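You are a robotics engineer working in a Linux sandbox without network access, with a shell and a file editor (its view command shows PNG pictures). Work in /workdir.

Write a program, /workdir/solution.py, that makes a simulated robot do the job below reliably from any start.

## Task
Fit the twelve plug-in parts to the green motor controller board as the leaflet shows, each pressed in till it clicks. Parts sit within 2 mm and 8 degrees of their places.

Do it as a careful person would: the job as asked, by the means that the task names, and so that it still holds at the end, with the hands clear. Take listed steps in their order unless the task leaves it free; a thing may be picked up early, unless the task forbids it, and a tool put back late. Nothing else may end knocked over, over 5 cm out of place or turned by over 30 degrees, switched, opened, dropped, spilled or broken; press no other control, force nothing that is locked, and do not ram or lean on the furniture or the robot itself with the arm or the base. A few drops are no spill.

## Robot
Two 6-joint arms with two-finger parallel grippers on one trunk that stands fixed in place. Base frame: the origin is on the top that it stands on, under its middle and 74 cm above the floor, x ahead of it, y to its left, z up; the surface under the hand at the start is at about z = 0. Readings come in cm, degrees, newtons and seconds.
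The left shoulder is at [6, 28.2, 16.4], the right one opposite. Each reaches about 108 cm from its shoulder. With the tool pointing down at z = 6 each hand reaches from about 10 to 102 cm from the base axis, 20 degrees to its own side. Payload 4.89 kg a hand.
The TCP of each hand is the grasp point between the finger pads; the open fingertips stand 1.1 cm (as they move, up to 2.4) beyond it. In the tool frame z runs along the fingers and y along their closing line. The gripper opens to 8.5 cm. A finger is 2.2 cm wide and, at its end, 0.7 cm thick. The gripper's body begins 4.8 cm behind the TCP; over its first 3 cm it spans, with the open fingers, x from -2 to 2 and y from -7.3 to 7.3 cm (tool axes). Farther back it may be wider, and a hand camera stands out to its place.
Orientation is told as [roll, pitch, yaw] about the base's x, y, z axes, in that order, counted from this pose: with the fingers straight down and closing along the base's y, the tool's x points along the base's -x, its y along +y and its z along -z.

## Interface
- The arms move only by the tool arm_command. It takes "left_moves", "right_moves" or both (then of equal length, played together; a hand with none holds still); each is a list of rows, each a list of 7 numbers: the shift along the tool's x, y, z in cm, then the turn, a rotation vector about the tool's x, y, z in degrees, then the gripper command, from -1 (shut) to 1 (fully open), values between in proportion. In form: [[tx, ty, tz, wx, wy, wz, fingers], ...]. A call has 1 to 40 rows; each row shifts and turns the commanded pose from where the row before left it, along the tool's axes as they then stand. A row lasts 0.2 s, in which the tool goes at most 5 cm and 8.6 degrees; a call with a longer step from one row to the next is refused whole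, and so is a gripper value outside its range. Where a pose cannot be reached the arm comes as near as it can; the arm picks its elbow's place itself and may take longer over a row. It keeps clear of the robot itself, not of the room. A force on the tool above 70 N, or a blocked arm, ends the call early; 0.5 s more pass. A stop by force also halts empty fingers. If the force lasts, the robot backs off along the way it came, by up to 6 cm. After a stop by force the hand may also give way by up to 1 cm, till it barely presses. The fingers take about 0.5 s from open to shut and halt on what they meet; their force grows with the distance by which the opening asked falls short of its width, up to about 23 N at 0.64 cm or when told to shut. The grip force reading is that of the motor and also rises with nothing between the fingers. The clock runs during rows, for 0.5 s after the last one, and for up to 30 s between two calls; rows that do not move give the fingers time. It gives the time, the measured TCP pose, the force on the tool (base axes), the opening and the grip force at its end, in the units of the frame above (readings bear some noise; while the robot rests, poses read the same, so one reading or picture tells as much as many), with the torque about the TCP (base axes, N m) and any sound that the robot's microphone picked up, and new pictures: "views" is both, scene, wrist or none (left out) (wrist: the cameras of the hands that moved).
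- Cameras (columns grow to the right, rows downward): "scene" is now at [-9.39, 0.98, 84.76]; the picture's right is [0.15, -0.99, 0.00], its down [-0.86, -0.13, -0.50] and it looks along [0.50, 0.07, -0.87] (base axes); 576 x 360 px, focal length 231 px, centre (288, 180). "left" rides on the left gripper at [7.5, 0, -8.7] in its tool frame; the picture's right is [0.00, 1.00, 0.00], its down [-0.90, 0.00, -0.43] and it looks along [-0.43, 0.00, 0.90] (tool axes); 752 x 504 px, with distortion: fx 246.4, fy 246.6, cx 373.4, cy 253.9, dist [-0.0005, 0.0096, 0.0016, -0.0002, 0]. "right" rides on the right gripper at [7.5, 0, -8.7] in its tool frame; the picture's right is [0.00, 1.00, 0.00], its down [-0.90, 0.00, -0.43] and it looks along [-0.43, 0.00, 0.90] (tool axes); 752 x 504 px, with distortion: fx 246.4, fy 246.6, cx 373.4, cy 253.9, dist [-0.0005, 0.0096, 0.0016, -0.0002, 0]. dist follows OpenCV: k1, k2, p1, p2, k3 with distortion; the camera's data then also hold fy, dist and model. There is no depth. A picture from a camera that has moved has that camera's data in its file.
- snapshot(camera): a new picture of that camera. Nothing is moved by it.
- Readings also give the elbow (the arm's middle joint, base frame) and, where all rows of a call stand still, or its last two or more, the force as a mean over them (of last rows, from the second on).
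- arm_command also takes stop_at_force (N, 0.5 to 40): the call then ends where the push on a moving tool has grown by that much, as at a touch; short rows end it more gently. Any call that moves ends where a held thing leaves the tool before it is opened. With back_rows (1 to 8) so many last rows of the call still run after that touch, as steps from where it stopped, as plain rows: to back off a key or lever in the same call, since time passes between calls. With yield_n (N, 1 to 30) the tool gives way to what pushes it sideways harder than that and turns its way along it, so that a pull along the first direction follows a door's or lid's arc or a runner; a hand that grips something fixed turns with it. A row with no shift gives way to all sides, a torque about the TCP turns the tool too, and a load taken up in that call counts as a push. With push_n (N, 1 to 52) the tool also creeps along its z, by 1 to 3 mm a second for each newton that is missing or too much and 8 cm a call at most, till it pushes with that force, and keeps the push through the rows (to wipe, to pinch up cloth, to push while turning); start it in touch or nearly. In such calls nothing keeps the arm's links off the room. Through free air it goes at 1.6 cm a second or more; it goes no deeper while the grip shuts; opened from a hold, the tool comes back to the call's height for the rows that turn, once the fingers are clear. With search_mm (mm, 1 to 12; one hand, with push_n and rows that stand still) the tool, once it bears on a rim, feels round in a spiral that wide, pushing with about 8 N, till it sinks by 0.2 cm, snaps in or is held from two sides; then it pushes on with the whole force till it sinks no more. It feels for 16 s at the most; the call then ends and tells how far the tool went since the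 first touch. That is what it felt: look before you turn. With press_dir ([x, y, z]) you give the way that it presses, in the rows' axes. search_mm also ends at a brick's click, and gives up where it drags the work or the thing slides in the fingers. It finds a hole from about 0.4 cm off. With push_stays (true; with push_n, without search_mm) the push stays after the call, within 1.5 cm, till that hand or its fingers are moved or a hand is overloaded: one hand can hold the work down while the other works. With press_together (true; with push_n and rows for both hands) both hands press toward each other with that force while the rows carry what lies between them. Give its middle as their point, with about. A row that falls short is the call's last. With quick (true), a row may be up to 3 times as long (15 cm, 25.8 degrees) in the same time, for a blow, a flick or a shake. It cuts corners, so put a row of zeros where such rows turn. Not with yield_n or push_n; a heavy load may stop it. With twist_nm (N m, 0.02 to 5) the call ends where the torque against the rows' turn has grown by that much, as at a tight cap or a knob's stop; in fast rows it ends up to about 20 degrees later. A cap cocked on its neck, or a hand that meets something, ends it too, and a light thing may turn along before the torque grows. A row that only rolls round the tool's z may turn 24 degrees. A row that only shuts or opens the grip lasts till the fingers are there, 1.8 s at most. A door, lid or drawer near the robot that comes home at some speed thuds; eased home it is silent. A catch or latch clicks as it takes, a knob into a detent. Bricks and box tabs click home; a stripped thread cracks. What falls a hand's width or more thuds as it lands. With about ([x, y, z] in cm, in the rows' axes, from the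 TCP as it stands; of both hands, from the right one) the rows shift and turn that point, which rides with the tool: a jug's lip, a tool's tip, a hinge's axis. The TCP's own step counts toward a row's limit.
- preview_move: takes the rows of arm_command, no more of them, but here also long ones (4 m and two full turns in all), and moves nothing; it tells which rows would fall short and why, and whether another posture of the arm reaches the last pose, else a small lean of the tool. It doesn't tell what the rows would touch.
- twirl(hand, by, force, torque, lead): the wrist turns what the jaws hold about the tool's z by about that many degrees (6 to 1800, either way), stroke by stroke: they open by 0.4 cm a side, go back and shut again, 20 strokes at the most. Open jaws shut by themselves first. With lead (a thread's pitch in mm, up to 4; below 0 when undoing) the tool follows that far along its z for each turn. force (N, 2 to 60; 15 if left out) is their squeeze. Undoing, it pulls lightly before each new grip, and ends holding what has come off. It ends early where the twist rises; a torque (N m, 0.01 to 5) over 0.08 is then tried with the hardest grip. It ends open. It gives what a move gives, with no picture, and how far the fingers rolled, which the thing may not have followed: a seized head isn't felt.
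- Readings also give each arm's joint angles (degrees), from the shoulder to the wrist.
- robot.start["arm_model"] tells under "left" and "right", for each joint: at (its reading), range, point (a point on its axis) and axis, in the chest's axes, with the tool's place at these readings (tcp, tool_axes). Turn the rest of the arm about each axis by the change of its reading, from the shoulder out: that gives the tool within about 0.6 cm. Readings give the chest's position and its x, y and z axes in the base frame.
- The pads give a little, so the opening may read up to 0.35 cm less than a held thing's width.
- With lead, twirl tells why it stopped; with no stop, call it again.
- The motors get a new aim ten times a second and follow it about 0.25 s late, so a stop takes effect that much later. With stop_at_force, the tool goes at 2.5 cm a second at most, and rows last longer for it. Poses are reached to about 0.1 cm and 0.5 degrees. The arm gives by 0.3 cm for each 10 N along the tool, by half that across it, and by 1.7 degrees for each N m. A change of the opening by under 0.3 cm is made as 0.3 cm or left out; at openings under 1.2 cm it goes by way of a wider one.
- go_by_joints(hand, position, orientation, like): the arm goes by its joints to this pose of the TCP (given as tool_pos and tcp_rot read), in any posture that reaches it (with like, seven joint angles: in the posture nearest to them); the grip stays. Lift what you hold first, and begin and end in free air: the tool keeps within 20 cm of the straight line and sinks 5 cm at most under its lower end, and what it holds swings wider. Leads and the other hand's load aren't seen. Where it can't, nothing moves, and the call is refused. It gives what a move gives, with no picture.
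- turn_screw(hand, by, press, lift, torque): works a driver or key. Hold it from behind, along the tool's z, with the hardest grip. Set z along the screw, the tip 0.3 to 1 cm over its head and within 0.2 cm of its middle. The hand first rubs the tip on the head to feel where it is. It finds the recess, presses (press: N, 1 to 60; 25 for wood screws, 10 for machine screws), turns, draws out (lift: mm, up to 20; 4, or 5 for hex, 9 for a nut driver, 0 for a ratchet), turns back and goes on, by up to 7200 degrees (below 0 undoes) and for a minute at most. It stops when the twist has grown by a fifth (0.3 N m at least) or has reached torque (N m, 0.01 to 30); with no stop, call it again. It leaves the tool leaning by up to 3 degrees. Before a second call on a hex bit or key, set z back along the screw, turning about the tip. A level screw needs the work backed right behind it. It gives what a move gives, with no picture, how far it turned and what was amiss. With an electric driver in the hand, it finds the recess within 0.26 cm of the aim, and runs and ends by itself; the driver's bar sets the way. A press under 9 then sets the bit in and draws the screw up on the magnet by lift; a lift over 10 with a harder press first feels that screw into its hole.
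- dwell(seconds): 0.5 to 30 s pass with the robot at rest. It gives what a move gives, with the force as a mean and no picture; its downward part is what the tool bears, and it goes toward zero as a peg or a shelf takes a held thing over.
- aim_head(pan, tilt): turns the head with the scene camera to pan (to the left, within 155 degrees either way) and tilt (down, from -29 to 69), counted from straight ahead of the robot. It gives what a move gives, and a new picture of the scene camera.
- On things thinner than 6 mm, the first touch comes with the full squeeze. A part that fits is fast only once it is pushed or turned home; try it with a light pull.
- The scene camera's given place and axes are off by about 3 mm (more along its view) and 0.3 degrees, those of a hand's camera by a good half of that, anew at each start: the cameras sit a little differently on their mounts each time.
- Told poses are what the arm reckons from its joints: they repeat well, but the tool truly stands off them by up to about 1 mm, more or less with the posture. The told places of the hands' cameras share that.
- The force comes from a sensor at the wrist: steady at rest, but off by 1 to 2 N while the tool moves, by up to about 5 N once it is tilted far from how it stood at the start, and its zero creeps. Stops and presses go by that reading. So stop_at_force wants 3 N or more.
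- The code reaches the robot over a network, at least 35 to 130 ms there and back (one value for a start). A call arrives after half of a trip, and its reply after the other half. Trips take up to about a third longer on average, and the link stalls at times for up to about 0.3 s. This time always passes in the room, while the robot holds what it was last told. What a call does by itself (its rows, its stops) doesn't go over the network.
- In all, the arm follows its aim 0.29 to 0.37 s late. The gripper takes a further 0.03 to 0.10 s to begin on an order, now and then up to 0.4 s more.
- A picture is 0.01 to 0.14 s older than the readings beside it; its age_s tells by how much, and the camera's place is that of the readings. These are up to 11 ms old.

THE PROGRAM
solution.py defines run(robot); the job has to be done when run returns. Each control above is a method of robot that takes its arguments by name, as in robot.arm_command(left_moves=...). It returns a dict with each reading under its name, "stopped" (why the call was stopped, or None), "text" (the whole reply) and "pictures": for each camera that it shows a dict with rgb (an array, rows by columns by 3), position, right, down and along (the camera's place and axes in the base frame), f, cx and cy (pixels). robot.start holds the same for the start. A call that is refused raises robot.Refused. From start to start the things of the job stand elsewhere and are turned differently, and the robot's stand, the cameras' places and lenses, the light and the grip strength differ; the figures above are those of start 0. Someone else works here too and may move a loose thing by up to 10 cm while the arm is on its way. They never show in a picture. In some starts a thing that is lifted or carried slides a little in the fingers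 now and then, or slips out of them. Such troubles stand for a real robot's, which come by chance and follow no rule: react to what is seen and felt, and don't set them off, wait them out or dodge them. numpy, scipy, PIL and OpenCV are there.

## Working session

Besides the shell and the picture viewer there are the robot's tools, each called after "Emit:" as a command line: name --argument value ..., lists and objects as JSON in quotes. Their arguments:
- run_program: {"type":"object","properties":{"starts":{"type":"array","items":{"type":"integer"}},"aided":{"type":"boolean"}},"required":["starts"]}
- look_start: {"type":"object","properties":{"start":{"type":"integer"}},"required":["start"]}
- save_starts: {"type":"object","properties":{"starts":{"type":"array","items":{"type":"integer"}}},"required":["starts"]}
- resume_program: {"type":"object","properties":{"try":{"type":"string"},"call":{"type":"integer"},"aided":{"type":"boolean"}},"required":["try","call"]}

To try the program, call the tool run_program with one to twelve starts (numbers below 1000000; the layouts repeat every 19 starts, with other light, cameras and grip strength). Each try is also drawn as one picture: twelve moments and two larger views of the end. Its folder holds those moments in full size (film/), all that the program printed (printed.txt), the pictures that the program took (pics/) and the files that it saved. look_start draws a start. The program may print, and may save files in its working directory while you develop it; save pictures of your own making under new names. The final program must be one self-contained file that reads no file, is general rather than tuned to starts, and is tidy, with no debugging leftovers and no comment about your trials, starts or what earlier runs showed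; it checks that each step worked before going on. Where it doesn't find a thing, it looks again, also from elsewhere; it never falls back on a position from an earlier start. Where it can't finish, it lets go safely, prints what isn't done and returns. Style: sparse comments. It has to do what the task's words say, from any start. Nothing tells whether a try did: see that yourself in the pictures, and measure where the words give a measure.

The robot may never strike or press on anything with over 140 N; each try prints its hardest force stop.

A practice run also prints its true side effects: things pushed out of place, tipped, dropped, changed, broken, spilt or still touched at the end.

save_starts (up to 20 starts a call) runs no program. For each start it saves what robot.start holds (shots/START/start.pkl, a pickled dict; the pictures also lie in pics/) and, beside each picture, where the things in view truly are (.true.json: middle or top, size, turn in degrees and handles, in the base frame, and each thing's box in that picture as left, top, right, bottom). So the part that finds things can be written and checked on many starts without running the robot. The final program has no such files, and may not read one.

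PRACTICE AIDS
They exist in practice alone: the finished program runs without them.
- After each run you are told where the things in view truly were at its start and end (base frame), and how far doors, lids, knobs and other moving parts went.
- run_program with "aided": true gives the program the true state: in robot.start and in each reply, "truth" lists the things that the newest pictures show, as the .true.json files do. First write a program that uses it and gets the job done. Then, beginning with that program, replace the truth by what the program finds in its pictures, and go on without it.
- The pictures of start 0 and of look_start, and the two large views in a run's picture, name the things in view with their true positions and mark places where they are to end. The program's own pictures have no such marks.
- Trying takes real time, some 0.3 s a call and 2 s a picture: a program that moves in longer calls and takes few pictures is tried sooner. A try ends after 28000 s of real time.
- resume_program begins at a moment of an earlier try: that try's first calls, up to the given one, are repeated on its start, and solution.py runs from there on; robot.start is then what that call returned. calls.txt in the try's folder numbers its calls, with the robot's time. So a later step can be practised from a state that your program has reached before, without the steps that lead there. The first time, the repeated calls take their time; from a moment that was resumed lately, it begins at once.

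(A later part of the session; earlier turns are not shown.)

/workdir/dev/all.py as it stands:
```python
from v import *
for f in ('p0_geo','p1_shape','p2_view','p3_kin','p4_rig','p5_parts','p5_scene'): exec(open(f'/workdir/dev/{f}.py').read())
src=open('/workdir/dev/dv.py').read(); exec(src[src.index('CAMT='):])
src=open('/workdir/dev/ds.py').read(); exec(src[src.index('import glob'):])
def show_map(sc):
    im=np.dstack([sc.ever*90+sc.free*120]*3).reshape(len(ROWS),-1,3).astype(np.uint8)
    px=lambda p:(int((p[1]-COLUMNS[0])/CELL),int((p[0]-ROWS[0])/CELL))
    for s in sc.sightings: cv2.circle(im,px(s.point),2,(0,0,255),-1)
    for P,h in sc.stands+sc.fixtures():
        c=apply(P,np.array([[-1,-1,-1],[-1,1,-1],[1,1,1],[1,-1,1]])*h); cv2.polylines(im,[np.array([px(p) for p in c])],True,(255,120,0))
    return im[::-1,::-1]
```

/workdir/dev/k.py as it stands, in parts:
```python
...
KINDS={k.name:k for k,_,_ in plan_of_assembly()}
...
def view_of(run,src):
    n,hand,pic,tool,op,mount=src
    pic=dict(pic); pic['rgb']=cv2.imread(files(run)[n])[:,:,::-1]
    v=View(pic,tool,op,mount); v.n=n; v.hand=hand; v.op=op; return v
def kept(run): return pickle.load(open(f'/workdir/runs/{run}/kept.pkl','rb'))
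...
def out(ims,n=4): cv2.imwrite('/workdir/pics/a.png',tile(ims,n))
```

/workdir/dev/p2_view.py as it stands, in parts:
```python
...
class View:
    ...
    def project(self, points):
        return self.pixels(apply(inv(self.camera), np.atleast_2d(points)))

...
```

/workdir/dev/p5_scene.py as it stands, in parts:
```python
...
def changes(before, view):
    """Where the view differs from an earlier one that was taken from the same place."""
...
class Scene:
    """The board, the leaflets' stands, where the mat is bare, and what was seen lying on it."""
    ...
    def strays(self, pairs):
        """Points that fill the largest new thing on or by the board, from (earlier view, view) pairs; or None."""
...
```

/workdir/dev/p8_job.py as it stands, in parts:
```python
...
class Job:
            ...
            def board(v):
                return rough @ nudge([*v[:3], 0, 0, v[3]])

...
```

Emit:
run_program --starts '[0,1,4,6,7,8,10,12]' --aided true

```text
start 0: the program ran to its end; ended at 4744 s after 2955 calls; force stops 0; side effects: none; picture: runs/015_start0/film.png
truly, at the start (base frame, cm): green terminal block middle [50.9, 3.6, 0.7], turned 44.0 degrees; orange terminal block middle [44.2, 28.6, 0.7], turned -98.0 degrees; pink fuse middle [26.3, 30.6, 0.7], turned -111.0 degrees; yellow fuse middle [36.0, -30.4, 0.7], turned 143.0 degrees; white relay middle [48.3, 19.9, 1.1], turned -148.0 degrees; white relay middle [24.3, -6.0, 1.1], turned 97.0 degrees; purple motor driver middle [20.2, -22.4, 1.1], turned 134.0 degrees; purple motor driver middle [23.4, 35.5, 1.1], turned 108.0 degrees; blue processor module middle [47.0, -33.9, 0.8], turned 17.0 degrees; red display module middle [35.8, 24.9, 0.9], turned 78.0 degrees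; black knob middle [25.7, -28.1, 0.9], turned 109.0 degrees; leaflet middle [64.5, 3.2, 13.3], turned -91.0 degrees
truly, at the end (base frame, cm): green terminal block middle [43.4, 7.8, 3.5], turned -90.0 degrees; orange terminal block middle [43.4, 3.0, 3.5], turned -90.0 degrees; grey terminal block middle [43.4, -1.0, 3.5], turned -90.0 degrees; pink fuse middle [43.4, -5.2, 3.5], turned -90.0 degrees; yellow fuse middle [43.4, -9.0, 3.5], turned -90.0 degrees; white relay middle [35.9, -4.3, 3.3], turned 90.0 degrees; white relay middle [38.6, -4.6, 4.2], turned -90.0 degrees; purple motor driver middle [38.6, 9.0, 3.5], turned -90.0 degrees; purple motor driver middle [38.6, 5.0, 3.5], turned -90.0 degrees; blue processor module middle [38.4, 0.4, 3.2], turned -89.0 degrees; red display module middle [33.2, 5.6, 3.3], turned -91.0 degrees; black knob middle [33.0, -3.4, 3.9], turned -15.0 degrees
truly, parts that move: brown mailer right inner wall turns from 90 (shut) to 0 (open) degrees: -0 at the start, -0 to -0 on the way, -0 at the end; brown mailer right wall top turns from 90 (shut) to 0 (open) degrees: -0 at the start, -0 to -0 on the way, -0 at the end; brown mailer right outer wall turns from 90 (shut) to 0 (open) degrees: -0 at the start, -0 to -0 on the way, -0 at the end; brown mailer right front ear turns from 90 (shut) to 0 (open) degrees: -0 at the start, -0 to -0 on the way, -0 at the end
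 2371 !no click knob | 2390 !no click knob | 2409 !no click knob | 2409 !the knob did not go in | 2455 !no click knob | 2470 !no click knob | 2483 !no click knob | 2483 !the knob did not go in | 2529 !no click knob | 2554 !no click knob | 2573 !no click knob | 2573 !the knob did not go in | 2621 !no click knob | 2636 !no click knob | 2651 !no click knob | 2651 !the knob did not go in | 2697 !no click knob | 2714 !no click knob | 2729 !no click knob | 2729 !the knob did not go in | 2775 !no click knob | 2800 !no click knob | 2815 !no click knob | 2815 !the knob did not go in | 2861 !no click knob | 2874 !no click knob | 2893 !no click knob | 2893 !the knob did not go in | 2955 Not done: relay

start 1: the program ran to its end; ended at 1736 s after 1135 calls; force stops 0; side effects: none; picture: runs/015_start1/film.png
truly, at the start (base frame, cm): green terminal block middle [15.4, -33.9, 0.7], turned 105.0 degrees; orange terminal block middle [19.8, 17.2, 0.7], turned 1.0 degrees; grey terminal block middle [24.1, 31.4, 0.7], turned -47.0 degrees; pink fuse middle [34.9, -4.4, 0.7], turned -165.0 degrees; yellow fuse middle [36.2, -44.0, 0.7], turned -56.0 degrees; white relay middle [38.4, 22.8, 1.1], turned 173.0 degrees; white relay middle [4.9, -14.1, 1.1], turned 14.0 degrees; purple motor driver middle [34.6, -32.9, 1.1], turned 150.0 degrees; purple motor driver middle [30.1, 8.4, 1.1], turned -29.0 degrees; blue processor module middle [24.6, -35.8, 0.8], turned -50.0 degrees; red display module middle [8.5, 7.3, 0.9], turned 161.0 degrees; black knob middle [-0.8, -27.2, 0.9], turned -113.0 degrees; leaflet middle [49.8, -16.2, 13.3], turned -91.0 degrees; orange grip cover middle [32.8, -77.0, 1.0], turned -93.0 degrees
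truly, at the end (base frame, cm): green terminal block middle [28.4, -2.2, 3.5], turned -90.0 degrees; orange terminal block middle [28.4, -7.0, 3.5], turned -89.0 degrees; grey terminal block middle [28.4, -11.0, 3.5], turned -90.0 degrees; pink fuse middle [28.4, -15.2, 3.5], turned 90.0 degrees; yellow fuse middle [28.4, -19.0, 3.5], turned -90.0 degrees; white relay middle [23.6, -19.0, 4.1], turned 90.0 degrees; white relay middle [23.6, -14.6, 4.1], turned -90.0 degrees; purple motor driver middle [23.6, -1.0, 3.5], turned -91.0 degrees; purple motor driver middle [23.6, -5.0, 3.5], turned -90.0 degrees; blue processor module middle [23.4, -9.6, 3.2], turned -90.0 degrees; red display module middle [18.2, -4.4, 3.3], turned -90.0 degrees; black knob middle [18.0, -13.4, 3.9], turned -118.0 degrees; teal lithium cell middle [13.8, -75.8, 1.3], turned -90.0 degrees; teal lithium cell middle [13.8, -80.2, 1.3], turned -90.0 degrees; cream cell rest middle [13.8, -78.0, 0.5], turned -90.0 degrees
432 !the right arm stopped: stopped in row 8 (right hand): the held th | 669 !the left arm stopped: stopped in row 4 (left hand): the held thin | 1135 All twelve parts are fitted.

start 4: the program ran to its end; ended at 1904 s after 1194 calls; force stops 0; side effects: none; picture: runs/015_start4/film.png
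truly, at the start (base frame, cm): green terminal block middle [43.8, -2.6, 0.7], turned -64.0 degrees; orange terminal block middle [26.1, 28.7, 0.7], turned -67.0 degrees; grey terminal block middle [41.5, 26.8, 0.7], turned 115.0 degrees; yellow fuse middle [45.7, -27.5, 0.7], turned 20.0 degrees; white relay middle [20.0, 8.8, 1.1], turned 136.0 degrees; white relay middle [16.1, 1.8, 1.1], turned 98.0 degrees; purple motor driver middle [14.2, -30.5, 1.1], turned 175.0 degrees; purple motor driver middle [19.4, 17.4, 1.1], turned 92.0 degrees; blue processor module middle [18.6, -18.9, 0.8], turned -37.0 degrees; red display module middle [9.6, 21.9, 0.9], turned 3.0 degrees; black knob middle [26.3, -13.8, 0.9], turned 133.0 degrees; leaflet middle [58.5, 6.9, 13.3], turned -94.0 degrees
truly, at the end (base frame, cm): green terminal block middle [38.4, 12.8, 3.5], turned -90.0 degrees; orange terminal block middle [38.4, 8.0, 3.5], turned -90.0 degrees; grey terminal block middle [38.4, 4.0, 3.5], turned -90.0 degrees; pink fuse middle [38.4, -0.2, 3.5], turned -90.0 degrees; yellow fuse middle [38.4, -4.0, 3.5], turned -90.0 degrees; white relay middle [33.6, -4.0, 4.1], turned 90.0 degrees; white relay middle [33.6, 0.4, 4.1], turned 90.0 degrees; purple motor driver middle [33.6, 10.0, 3.5], turned -90.0 degrees; purple motor driver middle [33.6, 14.0, 3.5], turned -90.0 degrees; blue processor module middle [33.4, 5.4, 3.2], turned -90.0 degrees; red display module middle [28.2, 10.6, 3.3], turned -90.0 degrees; black knob middle [28.0, 1.6, 3.9], turned 144.0 degrees; teal lithium cell middle [23.8, -60.8, 1.3], turned -90.0 degrees; teal lithium cell middle [23.8, -65.2, 1.3], turned -90.0 degrees; orange grip cover middle [42.8, -62.0, 1.0], turned -93.0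 degrees; cream cell rest middle [23.8, -63.0, 0.5], turned -90.0 degrees
559 !the pink fuse did not come away | 1194 All twelve parts are fitted.

start 6: the program ran to its end; ended at 2517 s after 1716 calls; force stops 0; side effects: none; picture: runs/015_start6/film.png
truly, at the start (base frame, cm): green terminal block middle [24.3, -7.0, 0.7], turned -41.0 degrees; orange terminal block middle [43.3, 20.2, 0.7], turned -21.0 degrees; grey terminal block middle [28.7, 18.9, 0.7], turned 147.0 degrees; pink fuse middle [51.1, 12.1, 0.7], turned -55.0 degrees; yellow fuse middle [44.3, -24.3, 0.7], turned 172.0 degrees; white relay middle [43.8, 32.8, 1.1], turned 109.0 degrees; white relay middle [38.2, -25.9, 1.1], turned -49.0 degrees; purple motor driver middle [17.2, -19.5, 1.1], turned -15.0 degrees; purple motor driver middle [49.6, 19.7, 1.1], turned -58.0 degrees; blue processor module middle [49.3, -11.8, 0.8], turned -91.0 degrees; red display module middle [24.6, 11.0, 0.9], turned 78.0 degrees; black knob middle [30.0, -19.7, 0.9], turned 148.0 degrees; leaflet middle [64.5, -3.3, 13.3], turned -92.0 degrees; orange grip cover middle [47.8, -67.0, 1.0], turned -93.0 degrees
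truly, at the end (base frame, cm): green terminal block middle [43.4, 7.8, 3.5], turned -90.0 degrees; orange terminal block middle [43.4, 3.0, 3.5], turned -90.0 degrees; grey terminal block middle [43.4, -1.0, 3.5], turned -90.0 degrees; pink fuse middle [43.4, -5.2, 3.5], turned -90.0 degrees; yellow fuse middle [43.4, -9.0, 3.5], turned 90.0 degrees; white relay middle [38.6, -9.0, 4.1], turned 90.0 degrees; white relay middle [38.6, -4.6, 4.1], turned -90.0 degrees; purple motor driver middle [38.6, 9.0, 3.5], turned -90.0 degrees; purple motor driver middle [38.6, 5.0, 3.5], turned -90.0 degrees; blue processor module middle [38.4, 0.4, 3.2], turned -90.0 degrees; red display module middle [33.2, 5.6, 3.3], turned -91.0 degrees; black knob middle [33.0, -3.4, 3.9], turned 152.0 degrees; teal lithium cell middle [28.8, -65.8, 1.3], turned -90.0 degrees; teal lithium cell middle [28.8, -70.2, 1.3], turned -90.0 degrees; cream cell rest middle [28.8, -68.0, 0.5], turned -90.0 degrees; orange grip cover middle [47.8, -67.0, 1.0], turned -93.0 degrees
323 !the left arm stopped: stopped in row 21 (left hand): the held thi | 1013 !the left arm stopped: stopped in row 5 (left hand): the held thi | 1716 All twelve parts are fitted.

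start 7: the program ran to its end; ended at 1671 s after 1093 calls; force stops 0; side effects: none; picture: runs/015_start7/film.png
truly, at the start (base frame, cm): green terminal block middle [48.2, -1.8, 0.7], turned -177.0 degrees; orange terminal block middle [22.4, 10.3, 0.7], turned 85.0 degrees; grey terminal block middle [26.4, 17.7, 0.7], turned -73.0 degrees; pink fuse middle [29.4, 27.5, 0.7], turned -41.0 degrees; yellow fuse middle [37.3, -36.9, 0.7], turned 158.0 degrees; white relay middle [18.8, 15.3, 1.1], turned -9.0 degrees; white relay middle [58.4, -23.1, 1.1], turned 104.0 degrees; purple motor driver middle [18.7, -26.2, 1.1], turned -7.0 degrees; purple motor driver middle [35.0, 32.5, 1.1], turned -145.0 degrees; blue processor module middle [47.5, -20.8, 0.8], turned 177.0 degrees; red display module middle [18.8, 36.3, 0.9], turned 85.0 degrees; black knob middle [37.9, -24.1, 0.9], turned 133.0 degrees; leaflet middle [64.0, 5.5, 13.3], turned -90.0 degrees
truly, at the end (base frame, cm): green terminal block middle [43.4, 7.8, 3.5], turned -90.0 degrees; orange terminal block middle [43.4, 3.0, 3.5], turned -90.0 degrees; grey terminal block middle [43.4, -1.0, 3.5], turned -90.0 degrees; pink fuse middle [43.4, -5.2, 3.5], turned -90.0 degrees; yellow fuse middle [43.4, -9.0, 3.5], turned 90.0 degrees; white relay middle [38.6, -4.6, 4.1], turned 90.0 degrees; white relay middle [38.6, -9.0, 4.1], turned 90.0 degrees; purple motor driver middle [38.6, 9.0, 3.5], turned -90.0 degrees; purple motor driver middle [38.6, 5.0, 3.5], turned -90.0 degrees; blue processor module middle [38.4, 0.4, 3.2], turned -90.0 degrees; red display module middle [33.2, 5.6, 3.3], turned -91.0 degrees; black knob middle [33.0, -3.4, 3.9], turned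 133.0 degrees; teal lithium cell middle [28.8, -65.8, 1.3], turned -90.0 degrees; teal lithium cell middle [28.8, -70.2, 1.3], turned -90.0 degrees; cream cell rest middle [28.8, -68.0, 0.5], turned -90.0 degrees; orange grip cover middle [47.8, -67.0, 1.0], turned -93.0 degrees
1093 All twelve parts are fitted.

start 8: the program crashed; ended at 4 s after 3 calls; force stops 1, the hardest at 70 N; side effects: none; picture: runs/015_start8/film.png
truly, at the start (base frame, cm): green terminal block middle [22.5, -38.5, 0.7], turned 162.0 degrees; orange terminal block middle [9.4, 16.0, 0.7], turned -77.0 degrees; grey terminal block middle [40.8, -6.0, 0.7], turned 105.0 degrees; pink fuse middle [12.2, 5.5, 0.7], turned -2.0 degrees; yellow fuse middle [15.7, -20.3, 0.7], turned -106.0 degrees; white relay middle [3.3, 27.5, 1.1], turned -139.0 degrees; white relay middle [11.3, -4.2, 1.1], turned 43.0 degrees; purple motor driver middle [30.1, -25.7, 1.1], turned 87.0 degrees; purple motor driver middle [29.1, 27.3, 1.1], turned 76.0 degrees; blue processor module middle [28.6, -40.3, 0.8], turned -38.0 degrees; red display module middle [42.4, 25.7, 0.9], turned 22.0 degrees; black knob middle [16.5, 17.9, 0.9], turned -102.0 degrees; leaflet middle [55.0, -2.6, 13.3], turned -90.0 degrees; orange grip cover middle [37.8, -67.0, 1.0], turned -93.0 degrees; teal lithium cell middle [18.8, -65.8, 1.3], turned -90.0 degrees; cream cell rest middle [18.8, -68.0, 0.5], turned -90.0 degrees
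truly, at the end (base frame, cm): green terminal block middle [22.5, -38.5, 0.7], turned 162.0 degrees; orange terminal block middle [9.4, 16.0, 0.7], turned -77.0 degrees; grey terminal block middle [40.8, -6.0, 0.7], turned 105.0 degrees; pink fuse middle [12.2, 5.5, 0.7], turned -2.0 degrees; yellow fuse middle [15.7, -20.3, 0.7], turned -106.0 degrees; white relay middle [11.3, -4.2, 1.1], turned 43.0 degrees; purple motor driver middle [30.1, -25.7, 1.1], turned 87.0 degrees; purple motor driver middle [29.1, 27.3, 1.1], turned 76.0 degrees; blue processor module middle [28.6, -40.3, 0.8], turned -38.0 degrees; red display module middle [42.4, 25.7, 0.9], turned 22.0 degrees; black knob middle [16.5, 17.9, 0.9], turned -102.0 degrees; leaflet middle [55.0, -2.6, 13.3], turned -90.0 degrees; orange grip cover middle [37.8, -67.0, 1.0], turned -93.0 degrees; teal lithium cell middle [18.8, -65.8, 1.3], turned -90.0 degrees; cream cell rest middle [18.8, -68.0, 0.5], turned -90.0 degrees; teal lithium cell middle [18.8, -70.2, 1.3], turned -90.0 degrees

Traceback (most recent call last):
  File "solution.py", line 1815, in run
    real_run(robot)
    ~~~~~~~~^^^^^^^
  File "solution.py", line 1763, in run
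    job.survey()
    ~~~~~~~~~~^^
  File "solution.py", line 1376, in survey
    pilot.park(hand)
    ~~~~~~~~~~^^^^^^
  File "solution.py", line 1132, in park
    return self.go(hand, forward(hand, parked(angle))[0][0])
           ~~~~~~~^^^^^^^^^^^^^^^^^^^^^^^^^^^^^^^^^^^^^^^^^^
  File "solution.py", line 1126, in go
    self.rig.move(hand, path)
    ~~~~~~~~~~~~~^^^^^^^^^^^^
  File "solution.py", line 581, in move
    raise Trouble(f'the {hand} arm stopped: {why[:110]}')
<run_path>.Trouble: the left arm stopped: stopped in row 8 (left hand): the force on the tool passed its limit at 70 N (the readings are from after the

start 10: the program ran to its end; ended at 3012 s after 2069 calls; force stops 0; side effects: none; picture: runs/015_start10/film.png
truly, at the start (base frame, cm): green terminal block middle [39.2, -28.5, 0.7], turned -130.0 degrees; orange terminal block middle [31.8, 22.2, 0.7], turned -143.0 degrees; grey terminal block middle [13.4, 24.8, 0.7], turned 136.0 degrees; yellow fuse middle [16.0, -16.9, 0.7], turned -32.0 degrees; white relay middle [33.4, -14.0, 1.1], turned 44.0 degrees; white relay middle [2.0, -10.8, 1.1], turned 7.0 degrees; purple motor driver middle [33.0, -0.4, 1.1], turned -117.0 degrees; purple motor driver middle [42.6, 35.2, 1.1], turned -28.0 degrees; blue processor module middle [10.0, -18.7, 0.8], turned -114.0 degrees; red display module middle [19.9, 30.4, 0.9], turned 85.0 degrees; black knob middle [30.1, -23.9, 0.9], turned 20.0 degrees; leaflet middle [49.5, 2.6, 13.3], turned -91.0 degrees; orange grip cover middle [32.8, -62.0, 1.0], turned -93.0 degrees; green main board middle [32.8, -73.0, 0.4], turned -86.0 degrees
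truly, at the end (base frame, cm): green terminal block middle [28.4, 12.8, 3.5], turned -90.0 degrees; orange terminal block middle [28.4, 8.0, 3.5], turned -90.0 degrees; grey terminal block middle [28.4, 4.0, 3.5], turned -89.0 degrees; pink fuse middle [28.4, -0.2, 3.5], turned -90.0 degrees; yellow fuse middle [23.4, -18.2, 0.7], turned -30.0 degrees; white relay middle [23.6, -4.0, 4.1], turned 90.0 degrees; white relay middle [23.6, 0.4, 4.1], turned 90.0 degrees; purple motor driver middle [23.6, 10.0, 3.5], turned -90.0 degrees; purple motor driver middle [23.6, 14.0, 3.5], turned -90.0 degrees; blue processor module middle [23.4, 5.4, 3.2], turned -90.0 degrees; red display module middle [18.2, 10.6, 3.3], turned -90.0 degrees; black knob middle [18.0, 1.6, 3.9], turned 12.0 degrees; orange grip cover middle [32.8, -62.0, 1.0], turned -93.0 degrees; green main board middle [32.8, -73.0, 0.4], turned -86.0 degrees; teal lithium cell middle [13.8, -60.8, 1.3], turned -90.0 degrees
1837 !the relay has moved | 2069 Not done: yellow fuse

start 12: the program ran to its end; ended at 1721 s after 1110 calls; force stops 0; side effects: none; picture: runs/015_start12/film.png
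truly, at the start (base frame, cm): green terminal block middle [27.9, -33.8, 0.7], turned -7.0 degrees; orange terminal block middle [22.7, 20.5, 0.7], turned 52.0 degrees; grey terminal block middle [27.1, 15.4, 0.7], turned 30.0 degrees; pink fuse middle [35.3, 13.6, 0.7], turned -139.0 degrees; yellow fuse middle [10.4, -22.3, 0.7], turned -78.0 degrees; white relay middle [6.9, 26.3, 1.1], turned 161.0 degrees; white relay middle [12.6, -13.0, 1.1], turned 124.0 degrees; purple motor driver middle [24.4, -29.3, 1.1], turned -97.0 degrees; purple motor driver middle [12.9, 17.9, 1.1], turned 136.0 degrees; blue processor module middle [13.3, -6.2, 0.8], turned -47.0 degrees; red display module middle [42.4, 33.9, 0.9], turned -17.0 degrees; black knob middle [17.2, 0.8, 0.9], turned -46.0 degrees; leaflet middle [52.8, -7.4, 13.3], turned -92.0 degrees
truly, at the end (base frame, cm): green terminal block middle [38.4, 2.8, 3.5], turned -90.0 degrees; orange terminal block middle [38.4, -2.0, 3.5], turned -89.0 degrees; grey terminal block middle [38.4, -6.0, 3.5], turned -90.0 degrees; pink fuse middle [38.4, -10.2, 3.5], turned 90.0 degrees; yellow fuse middle [38.4, -14.0, 3.5], turned -90.0 degrees; white relay middle [33.6, -14.0, 4.1], turned -90.0 degrees; white relay middle [33.6, -9.6, 4.1], turned 90.0 degrees; purple motor driver middle [33.6, 4.0, 3.5], turned -90.0 degrees; purple motor driver middle [33.6, 0.0, 3.5], turned -90.0 degrees; blue processor module middle [33.4, -4.6, 3.2], turned -90.0 degrees; red display module middle [28.2, 0.6, 3.3], turned -90.0 degrees; black knob middle [28.0, -8.4, 3.9], turned -60.0 degrees; teal lithium cell middle [23.8, -70.8, 1.3], turned -90.0 degrees; orange grip cover middle [42.8, -72.0, 1.0], turned -93.0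 degrees; teal lithium cell middle [23.8, -75.2, 1.3], turned -90.0 degrees; cream cell rest middle [23.8, -73.0, 0.5], turned -90.0 degrees
truly, parts that move: brown mailer right inner wall turns from 90 (shut) to 0 (open) degrees: -0 at the start, -0 to -0 on the way, -0 at the end; brown mailer right lid wing turns from 90 (shut) to 0 (open) degrees: 0 at the start, 0 to 0 on the way, 0 at the end
373 !the right arm stopped: stopped in row 10 (right hand): the held t | 1110 All twelve parts are fitted.
```

```bash
cd /workdir; python - <<'E'
import glob,re,numpy as np
for f in sorted(glob.glob('runs/015_*/log.txt')):
    name=''; L=open(f).read().splitlines(); n=0
    for i,l in enumerate(L):
        if not l.split(' ',1)[1].startswith((' ','!')): name=l.split(' ',1)[1][:10]
        if 'true tool' in l:
            n+=1
            d=np.array(re.search(r'tool \[(.*?)\]',l).group(1).split(),float); m=re.search(r'tilt (\S+) expected (\S+)',l)
            t=0 if m.group(1)=='None' else float(m.group(1)); 
            if np.hypot(d[0],d[2])>.22 or abs(t-float(m.group(2)))>3: print(f[9:16],name,l[:95],'||',L[i-1].split('held')[1])
    print(f,n)
E
```

```text
start0/ orange ter 663   true tool [0.25 0.05 0.21] base [ 0.31 -0.12  0.02] tilt 91 expected 90 yaw -105 ||  [ 0.06  0.01  0.01  0.02 -0.47  0.03] 0.39 | [ 0.7  -0.05 -0.01 -0.19 12.11 -0.13] 0.78
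start0/ orange ter 668   true tool [0.2  0.05 0.19] base [-0.05  0.02 -0.28] tilt 2 expected 1 yaw 0 ||  [-0.02 -0.02 -0.    0.02 -0.25 -0.07] 0.47 | [ 0.27 -0.03 -0.02 -0.03  4.25 -0.03] 0.55
start0/ yellow fus 950   true tool [-0.26  0.04 -0.  ] base [0.21 0.16 0.  ] tilt 0 expected 0 yaw 0 ||  [-0.   -0.03 -0.    0.04  0.15 -0.06] 0.34 | [-0.22 -0.02 -0.01 -0.01 -2.2   0.05] 0.51
start0/ yellow fus 960   true tool [-0.23 -0.02 -0.03] base [-0.02 -0.23  0.03] tilt 0 expected 0 yaw 0 ||  [0.03 0.   0.   0.04 0.12 0.  ] 0.34 | [-0.29  0.03  0.01  0.05 -1.09  0.06] 0.5
start0/ motor driv 1222   true tool [ 0.23 -0.03 -0.06] base [0.15 0.18 0.06] tilt 0 expected 0 yaw 0 ||  [ 0.03  0.03  0.01 -0.01  0.08  0.09] 0.69 | [ 0.05  0.03 -0.   -0.01  0.93  0.06] 0.69
start0/ relay 2082 1333   true tool [0.1  0.05 0.39] base [-0.14  0.15 -0.35] tilt 0 expected 1 yaw 0 ||  [ 0.11  0.01  0.05  0.03 -3.29 -0.12] 0.6 | [ 0.11  0.02  0.    0.04 -4.91 -0.14] 0.62
start0/ relay 2082 1416   true tool [-0.28  0.05  0.6 ] base [-0.12  0.03 -0.65] tilt 89 expected 90 yaw 0 ||  [ 0.02 -0.07  0.01 -0.02 -1.17 -0.14] 0.92 | [ 0.16 -0.08  0.2   0.05 10.16 -0.13] 0.72
start0/ relay 2082 1421   true tool [-0.29 -0.01  0.55] base [ 0.3  -0.54 -0.09] tilt 0 expected 1 yaw 0 ||  [-0.05 -0.06 -0.01 -0.01 -0.69 -0.13] 0.85 | [ -0.4   -0.06  -0.04   0.11 -23.77  -0.12] 0.77
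start0/ display mo 1732   true tool [0.09 0.01 0.21] base [ 0.01  0.09 -0.21] tilt 0 expected 1 yaw 0 ||  [ 0.06 -0.12  0.06 -0.15  1.12  0.02] 0.8 | [ 0.04 -0.12  0.15 -0.19  1.78  0.06] 0.84
start0/ knob 2729. 1794   true tool [ 0.03  0.01 -0.12] base [-0.01  0.03  0.12] tilt 5 expected 0 yaw -164 ||  [-0.11 -0.14 -0.02 -0.16 -0.39 -0.  ] 0.69 | [-0.14 -0.15 -0.   -0.03 -1.   -0.  ] 0.7
start0/ knob 2729. 1802   true tool [ 0.01  0.   -0.03] base [-0.    0.    0.03] tilt 5 expected 1 yaw -164 ||  [-0.08 -0.13 -0.02 -0.23 -0.5  -0.  ] 0.75 | [-0.07 -0.14 -0.04 -0.09 -1.01  0.  ] 0.75
start0/ knob 2729. 1817   true tool [ 0.13 -0.01 -0.17] base [-0.07  0.11  0.17] tilt 12 expected 1 yaw -165 ||  [-0.01 -0.07 -0.01 -0.02 -0.94 -0.  ] 0.44 | [ -0.16  -0.09   0.    -0.08 -17.1   -0.01] 0.64
start0/ knob 2729. 1827   true tool [ 0.06  0.06 -0.19] base [0.03 0.08 0.19] tilt 12 expected 1 yaw -164 ||  [-0.02 -0.07 -0.01 -0.02 -0.88 -0.01] 0.52 | [ 0.08 -0.08 -0.12 -0.05 -6.99 -0.01] 0.61
start0/ knob 2729. 2047   true tool [0.11 0.   0.08] base [-0.05  0.1  -0.08] tilt 10 expected 3 yaw -158 ||  [ 0.07 -0.08  0.02 -0.03  0.42  0.01] 0.58 | [ 0.04 -0.13  0.06 -0.21  8.32  0.02] 0.76
start0/ knob 2729. 2057   true tool [0.02 0.02 0.06] base [ 0.    0.03 -0.06] tilt 6 expected 0 yaw -161 ||  [ 0.06 -0.07  0.02 -0.02  0.79  0.01] 0.65 | [ 0.09 -0.08 -0.02 -0.06 11.46  0.01] 0.82
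start0/ knob 2729. 2156   true tool [-0.05 -0.02 -0.01] base [0.05 0.01 0.02] tilt 11 expected 7 yaw -174 ||  [-0.01  0.04  0.    0.04 -0.69 -0.  ] 0.44 | [-0.93  0.06  0.   -0.   29.71 -0.01] 0.39
start0/ knob 2729. 2808   true tool [-0.01  0.03  0.01] base [-0.    0.03 -0.01] tilt 5 expected 1 yaw 94 ||  [-0.05  0.01 -0.01 -0.08 -1.04  0.  ] 0.84 | [-0.05  0.01 -0.03 -0.12 -1.52  0.01] 0.85
start0/ knob 2729. 2876   true tool [ 0.08 -0.01  0.  ] base [-0.01  0.08 -0.01] tilt 12 expected 8 yaw 78 ||  [ 0.03 -0.05  0.01 -0.09 -0.52  0.  ] 0.36 | [-0.43 -0.05 -0.02  0.   30.2  -0.  ] 0.39
start0/ knob 2729. 2884   true tool [ 0.01  0.05 -0.  ] base [0.05 0.01 0.  ] tilt 8 expected 1 yaw 79 ||  [-0.02 -0.07  0.   -0.07  0.72 -0.  ] 0.61 | [ 0.02 -0.09 -0.02 -0.05  3.16  0.  ] 0.65
runs/015_start0/log.txt 167
runs/015_start1/log.txt 56
runs/015_start10/log.txt 111
start12 green term 406   true tool [ 0.05 -0.02  0.51] base [-0.02  0.04 -0.51] tilt 2 expected 1 yaw 0 ||  [-0.04  0.06 -0.    0.08  0.1   0.03] 0.46 | [ 0.48  0.06 -0.05  0.02  3.53 -0.02] 0.75
start12 green term 410   true tool [0.04 0.03 0.47] base [ 0.03  0.04 -0.47] tilt 1 expected 0 yaw 0 ||  [ 0.01 -0.    0.   -0.03 -0.1   0.08] 0.41 | [ 0.43  0.05 -0.06  0.16  3.32  0.09] 0.73
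runs/015_start12/log.txt 55
start4/ pink fuse  586   true tool [ 0.27 -0.02  0.08] base [-0.27 -0.02  0.09] tilt 91 expected 90 yaw 0 ||  [ 0.04 -0.01  0.01 -0.01 -0.13  0.01] 0.49 | [ 0.37 -0.02  0.02 -0.12 -0.25  0.15] 0.98
runs/015_start4/log.txt 60
start6/ relay 2209 1540   true tool [-0.15 -0.03  0.18] base [-0.02 -0.04 -0.23] tilt 90 expected 90 yaw 1 ||  [ 0.04  0.02  0.01 -0.05  0.34  0.22] 0.95 | [ 0.05  0.02  0.   -0.07  0.4   0.2 ] 0.95
start6/ relay 2209 1578   true tool [-0.04  0.01  0.46] base [ 0.01 -0.03 -0.46] tilt 2 expected 1 yaw 180 ||  [ 0.    0.    0.01 -0.06 -0.99  0.11] 0.61 | [ 0.21  0.01  0.15 -0.05 19.06  0.12] 0.77
start6/ relay 2209 1584   true tool [-0.04 -0.02  0.43] base [-0.02 -0.03 -0.43] tilt 2 expected 1 yaw -180 ||  [ 0.   -0.04  0.01  0.12 -0.97 -0.02] 0.53 | [ 0.22 -0.04  0.14 -0.09 19.11  0.07] 0.69
runs/015_start6/log.txt 87
runs/015_start7/log.txt 58
runs/015_start8/log.txt 0
```

```bash
cd /workdir; f() { cut -c1-170 $1 | grep -v -e ' held \[' -e 'true tool' -e ' seat \[' | sed 's/stopped in row//; s/; the commanded pose is now the measured one//; s/it sank and bears again, or is held from two sides/sank/'; }; f runs/015_start0/log.txt | awk '/ relay [0-9]/{p=1} p' | head -75
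```

```text
1304 relay 2082.6
1310   look left [48.4 20.   1. ] up [-0.  1.  0.] margin 3.0 [0.9]
1314   look left [48.3 19.9  1.1] up [-0.  1. -0.] margin 7.7 [0.85, 0.94]
1321   pick left tilt 45 w 2.8 to [-0.  0.  1.] share 0.98 support 0.54 gap [0.04 0.06]
1336   put [44.99 23.87  1.97] tilt 42 dz 0.3
1343   look left [44.5 25.4  1. ] up [0. 0. 1.] margin 1.8 [0.64]
1347   look left [44.8 24.2  1.7] up [0. 0. 1.] margin 6.1 [0.61, 0.79]
1354   pick left tilt 0 w 2.11 to None share 0.81 support 0.58 gap [0.07 0.11]
1365   width 0.0 2.11
1365 !the relay is not in the fingers as it should be
1381   strays [3688  165    8    3]
1385   snatch right [38.9 -4.6  5.1] 4.7 of [38.6 -4.5  4.9] [3.6 3.  5.4]
1392 !the relay did not come away
1398   look right [24.4 -5.6  1. ] up [ 0.  1. -0.] margin 1.6 [0.74]
1402   look right [24.5 -6.1  1.1] up [-0.  1. -0.] margin 5.5 [0.66, 0.74]
1409   pick right tilt 35 w 2.8 to [-0.  0.  1.] share 0.81 support 0.72 gap [0.09 0.29]
1424   put [23.34 -6.04  1.81] tilt 54 dz 0.14
1431   look right [23.3 -6.   1.8] up [ 0. -0.  1.] margin 3.6 [0.73]
1435   look right [23.6 -6.7  1.7] up [0. 0. 1.] margin 5.3 [0.65, 0.94]
1442   pick right tilt 0 w 2.11 to None share 0.87 support 0.67 gap [0.08 0.36]
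1459   ready [-0.02  0.02  1.02]
1460   in [-0.03  0.02  0.53] 
1461    press:  8 (right hand): sank [-0.7 -0.6  4.3] 
1461   pressed [ 0.27 -0.03  0.07]
1462    press: None [-7.5 -5.1 33.2] 
1462   pressed [ 0.25  0.   -0.04]
1463    press: None [-7.5 -6.6 44.2] 
1463   pressed [ 0.23 -0.01 -0.07]
1479   seated [ 0.05  0.01 -0.06] 1.2 support 0.37 share 0.71
1479 relay 2354.6
1507   strays [0]
1524   look left [ 25.7 -28.2   1. ] up [1. 0. 0.] margin 0.5 [-0.02]
1594 !no relay was found
1627   strays [0]
1635   look right [ 25.7 -28.1   1. ] up [1. 0. 0.] margin 0.5 [-0.02]
1663   look right [7.3 2.5 1. ] up [ 0.  0. -1.] margin 0.2 [0.63]
1667   look right [8.4 1.2 1.7] up [ 0. -0. -1.] margin 0.6 [0.7, -0.78]
1701 !no relay was found
1701 display module 2657.8
1705   look left [35.5 24.9  1. ] up [0. 0. 1.] margin 1.8 [0.69]
1709   look left [35.8 24.9  0.8] up [0. 0. 1.] margin 4.2 [0.65, 0.7]
1716   pick left tilt 0 w 2.46 to None share 0.71 support 0.63 gap [0.05 0.05]
1734   ready [-0.03 -0.01  0.94]
1735   in [-0.03 -0.01  0.72] 
1736    press:  8 (left hand): sank [ 0.7 -0.8  1.2] snap
1736   pressed [ 0.28 -0.09 -0.14]
1751   seated [ 0.15 -0.03  0.2 ] 1.9 support 0.6 share 0.61
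1751 knob 2729.3
1757   look left [ 25.5 -28.    1. ] up [ 0. -0.  1.] margin 4.1 [0.88]
1761   look left [ 25.6 -28.1   0.9] up [ 0. -0.  1.] margin 7.4 [0.82, 0.78]
1768   pick left tilt 0 w 2.2 to None share 0.78 support 0.55 gap [0.08 0.01]
1787   ready [-0.    0.    1.81]
1788   in [0.02 0.02 1.27] 
1789    press: None [-2.  -3.4  8.7] 
1789   pressed [-0.08 -0.03  1.13]
1790    press: None [-7.2 -0.3 33.1] 
1790   pressed [-0.05 -0.01  1.08]
1791    press: None [-9.9  1.9 43.1] 
1791   pressed [-0.01  0.02  1.06]
1792 !no click knob
1810   ready [ 0.06 -0.04  1.76]
1811   in [ 0.05 -0.05  1.2 ] 
1812    press: None [-2.9 -2.6  7.5] 
1812   pressed [-0.55 -0.55  0.94]
1813    press: None [-8.8  3.  33.7] 
1813   pressed [-0.55 -0.54  0.9 ]
1814    press: None [-11.7   5.9  46.6] 
1814   pressed [-0.55 -0.54  0.87]
1815 !no click knob
1829   ready [ 0.02 -0.02  1.82]
1830   in [ 0.   -0.01  0.93] 
1831    press: None [-3.6  1.   9.1] 
1831   pressed [-0.81 -0.17  0.88]
1832    press: None [-9.3  6.1 34.5] 
1832   pressed [-0.8  -0.15  0.83]
```

```bash
cd /workdir/dev; grep -A3 -B1 strays ../runs/014_start5/log.txt ../runs/015_start{1,4,6,12}/log.txt | cut -c9-170; grep -B4 -A1 'not come' ../runs/015_start4/log.txt; python - <<'E'
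from k import *
ims=[]
for r,n in (('014_start0',685),('015_start0',1381),('014_start5',None)):
    e=[e for e in kept(r) if e[0]=='pairs'][0]
    vs=[view_of(r,s) for s in e[2]]; sc=Scene(); sc.board=e[3][0]; sc.fitted=[(KINDS[a],b) for a,b in e[3][1]]
    pairs=list(zip(vs[::2],vs[1::2])); pts=sc.strays(pairs)
    if pts is None: pts=sc.board[None,:3,3]
    for b,v in pairs:
        m=changes(b,v); w=copy.copy(v); w.rgb=v.rgb.copy(); ed=cv2.morphologyEx(m.astype(np.uint8),cv2.MORPH_GRADIENT,np.ones((2,2)))>0; w.rgb[ed]=(255,0,0)
        c=v.project(pts.mean(0))[0]
        im=cv2.getRectSubPix(np.ascontiguousarray(w.rgb[:,:,::-1]),(200,140),tuple(c.round())); im=cv2.resize((255*(np.clip(im,0,255)/255)**.7).astype(np.uint8),None,fx=2.1,fy=2.1,interpolation=cv2.INTER_CUBIC)
        ims.append(cv2.rotate(im,cv2.ROTATE_180))
out(ims,3)
E
```

```text
014_start5/log.txt-643 !the right arm stopped: stopped in row 6 (right hand): the held thing left the tool; the commanded pose is now the measured one
014_start5/log.txt:660   strays [2234  861   14    8]
014_start5/log.txt-666   snatch right [ 36.8 -20.5   3.6] 2.2 of [ 37.  -20.1   4.3] [4.  2.8 7.4]
014_start5/log.txt-672 !the processor module did not come away
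014_start5/log.txt-678   look right [ 37.8 -23.1   1. ] up [ 0. -0.  1.] margin 8.1 [0.83]

015_start4/log.txt-515 pink fuse 824.1
015_start4/log.txt:546   strays [1238]
015_start4/log.txt-553   snatch left [31.9 20.4  3.2] 2.7 of [31.7 19.5  3.2] [1.8 4.2 6.4]
015_start4/log.txt-559 !the pink fuse did not come away
015_start4/log.txt-565   look left [18.2 41.3  1. ] up [-0.  1.  0.] margin 0.4 [0.86]

015_start6/log.txt-323 !the left arm stopped: stopped in row 21 (left hand): the held thing left the tool; the commanded pose is now the measured one
015_start6/log.txt:338   strays [1775  156  110   51]
015_start6/log.txt-342   snatch left [43.9  7.6  5.5] 3.7 of [43.8  7.7  4. ] [2.6 3.6 4.2]
015_start6/log.txt-353   put [38.81 20.13  1.11] tilt 0 dz 0.06
015_start6/log.txt-364   look left [39.5 20.   1. ] up [ 0. -1.  0.] margin 0.3 [0.85]
515   seated [-0.04  0.01  0.01] 0.4 support 0.39 share 0.86
515 pink fuse 824.1
546   strays [1238]
553   snatch left [31.9 20.4  3.2] 2.7 of [31.7 19.5  3.2] [1.8 4.2 6.4]
559 !the pink fuse did not come away
565   look left [18.2 41.3  1. ] up [-0.  1.  0.] margin 0.4 [0.86]
  strays [971   3   2   2]
  strays [0]
  strays [2234  861   14    8]
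```

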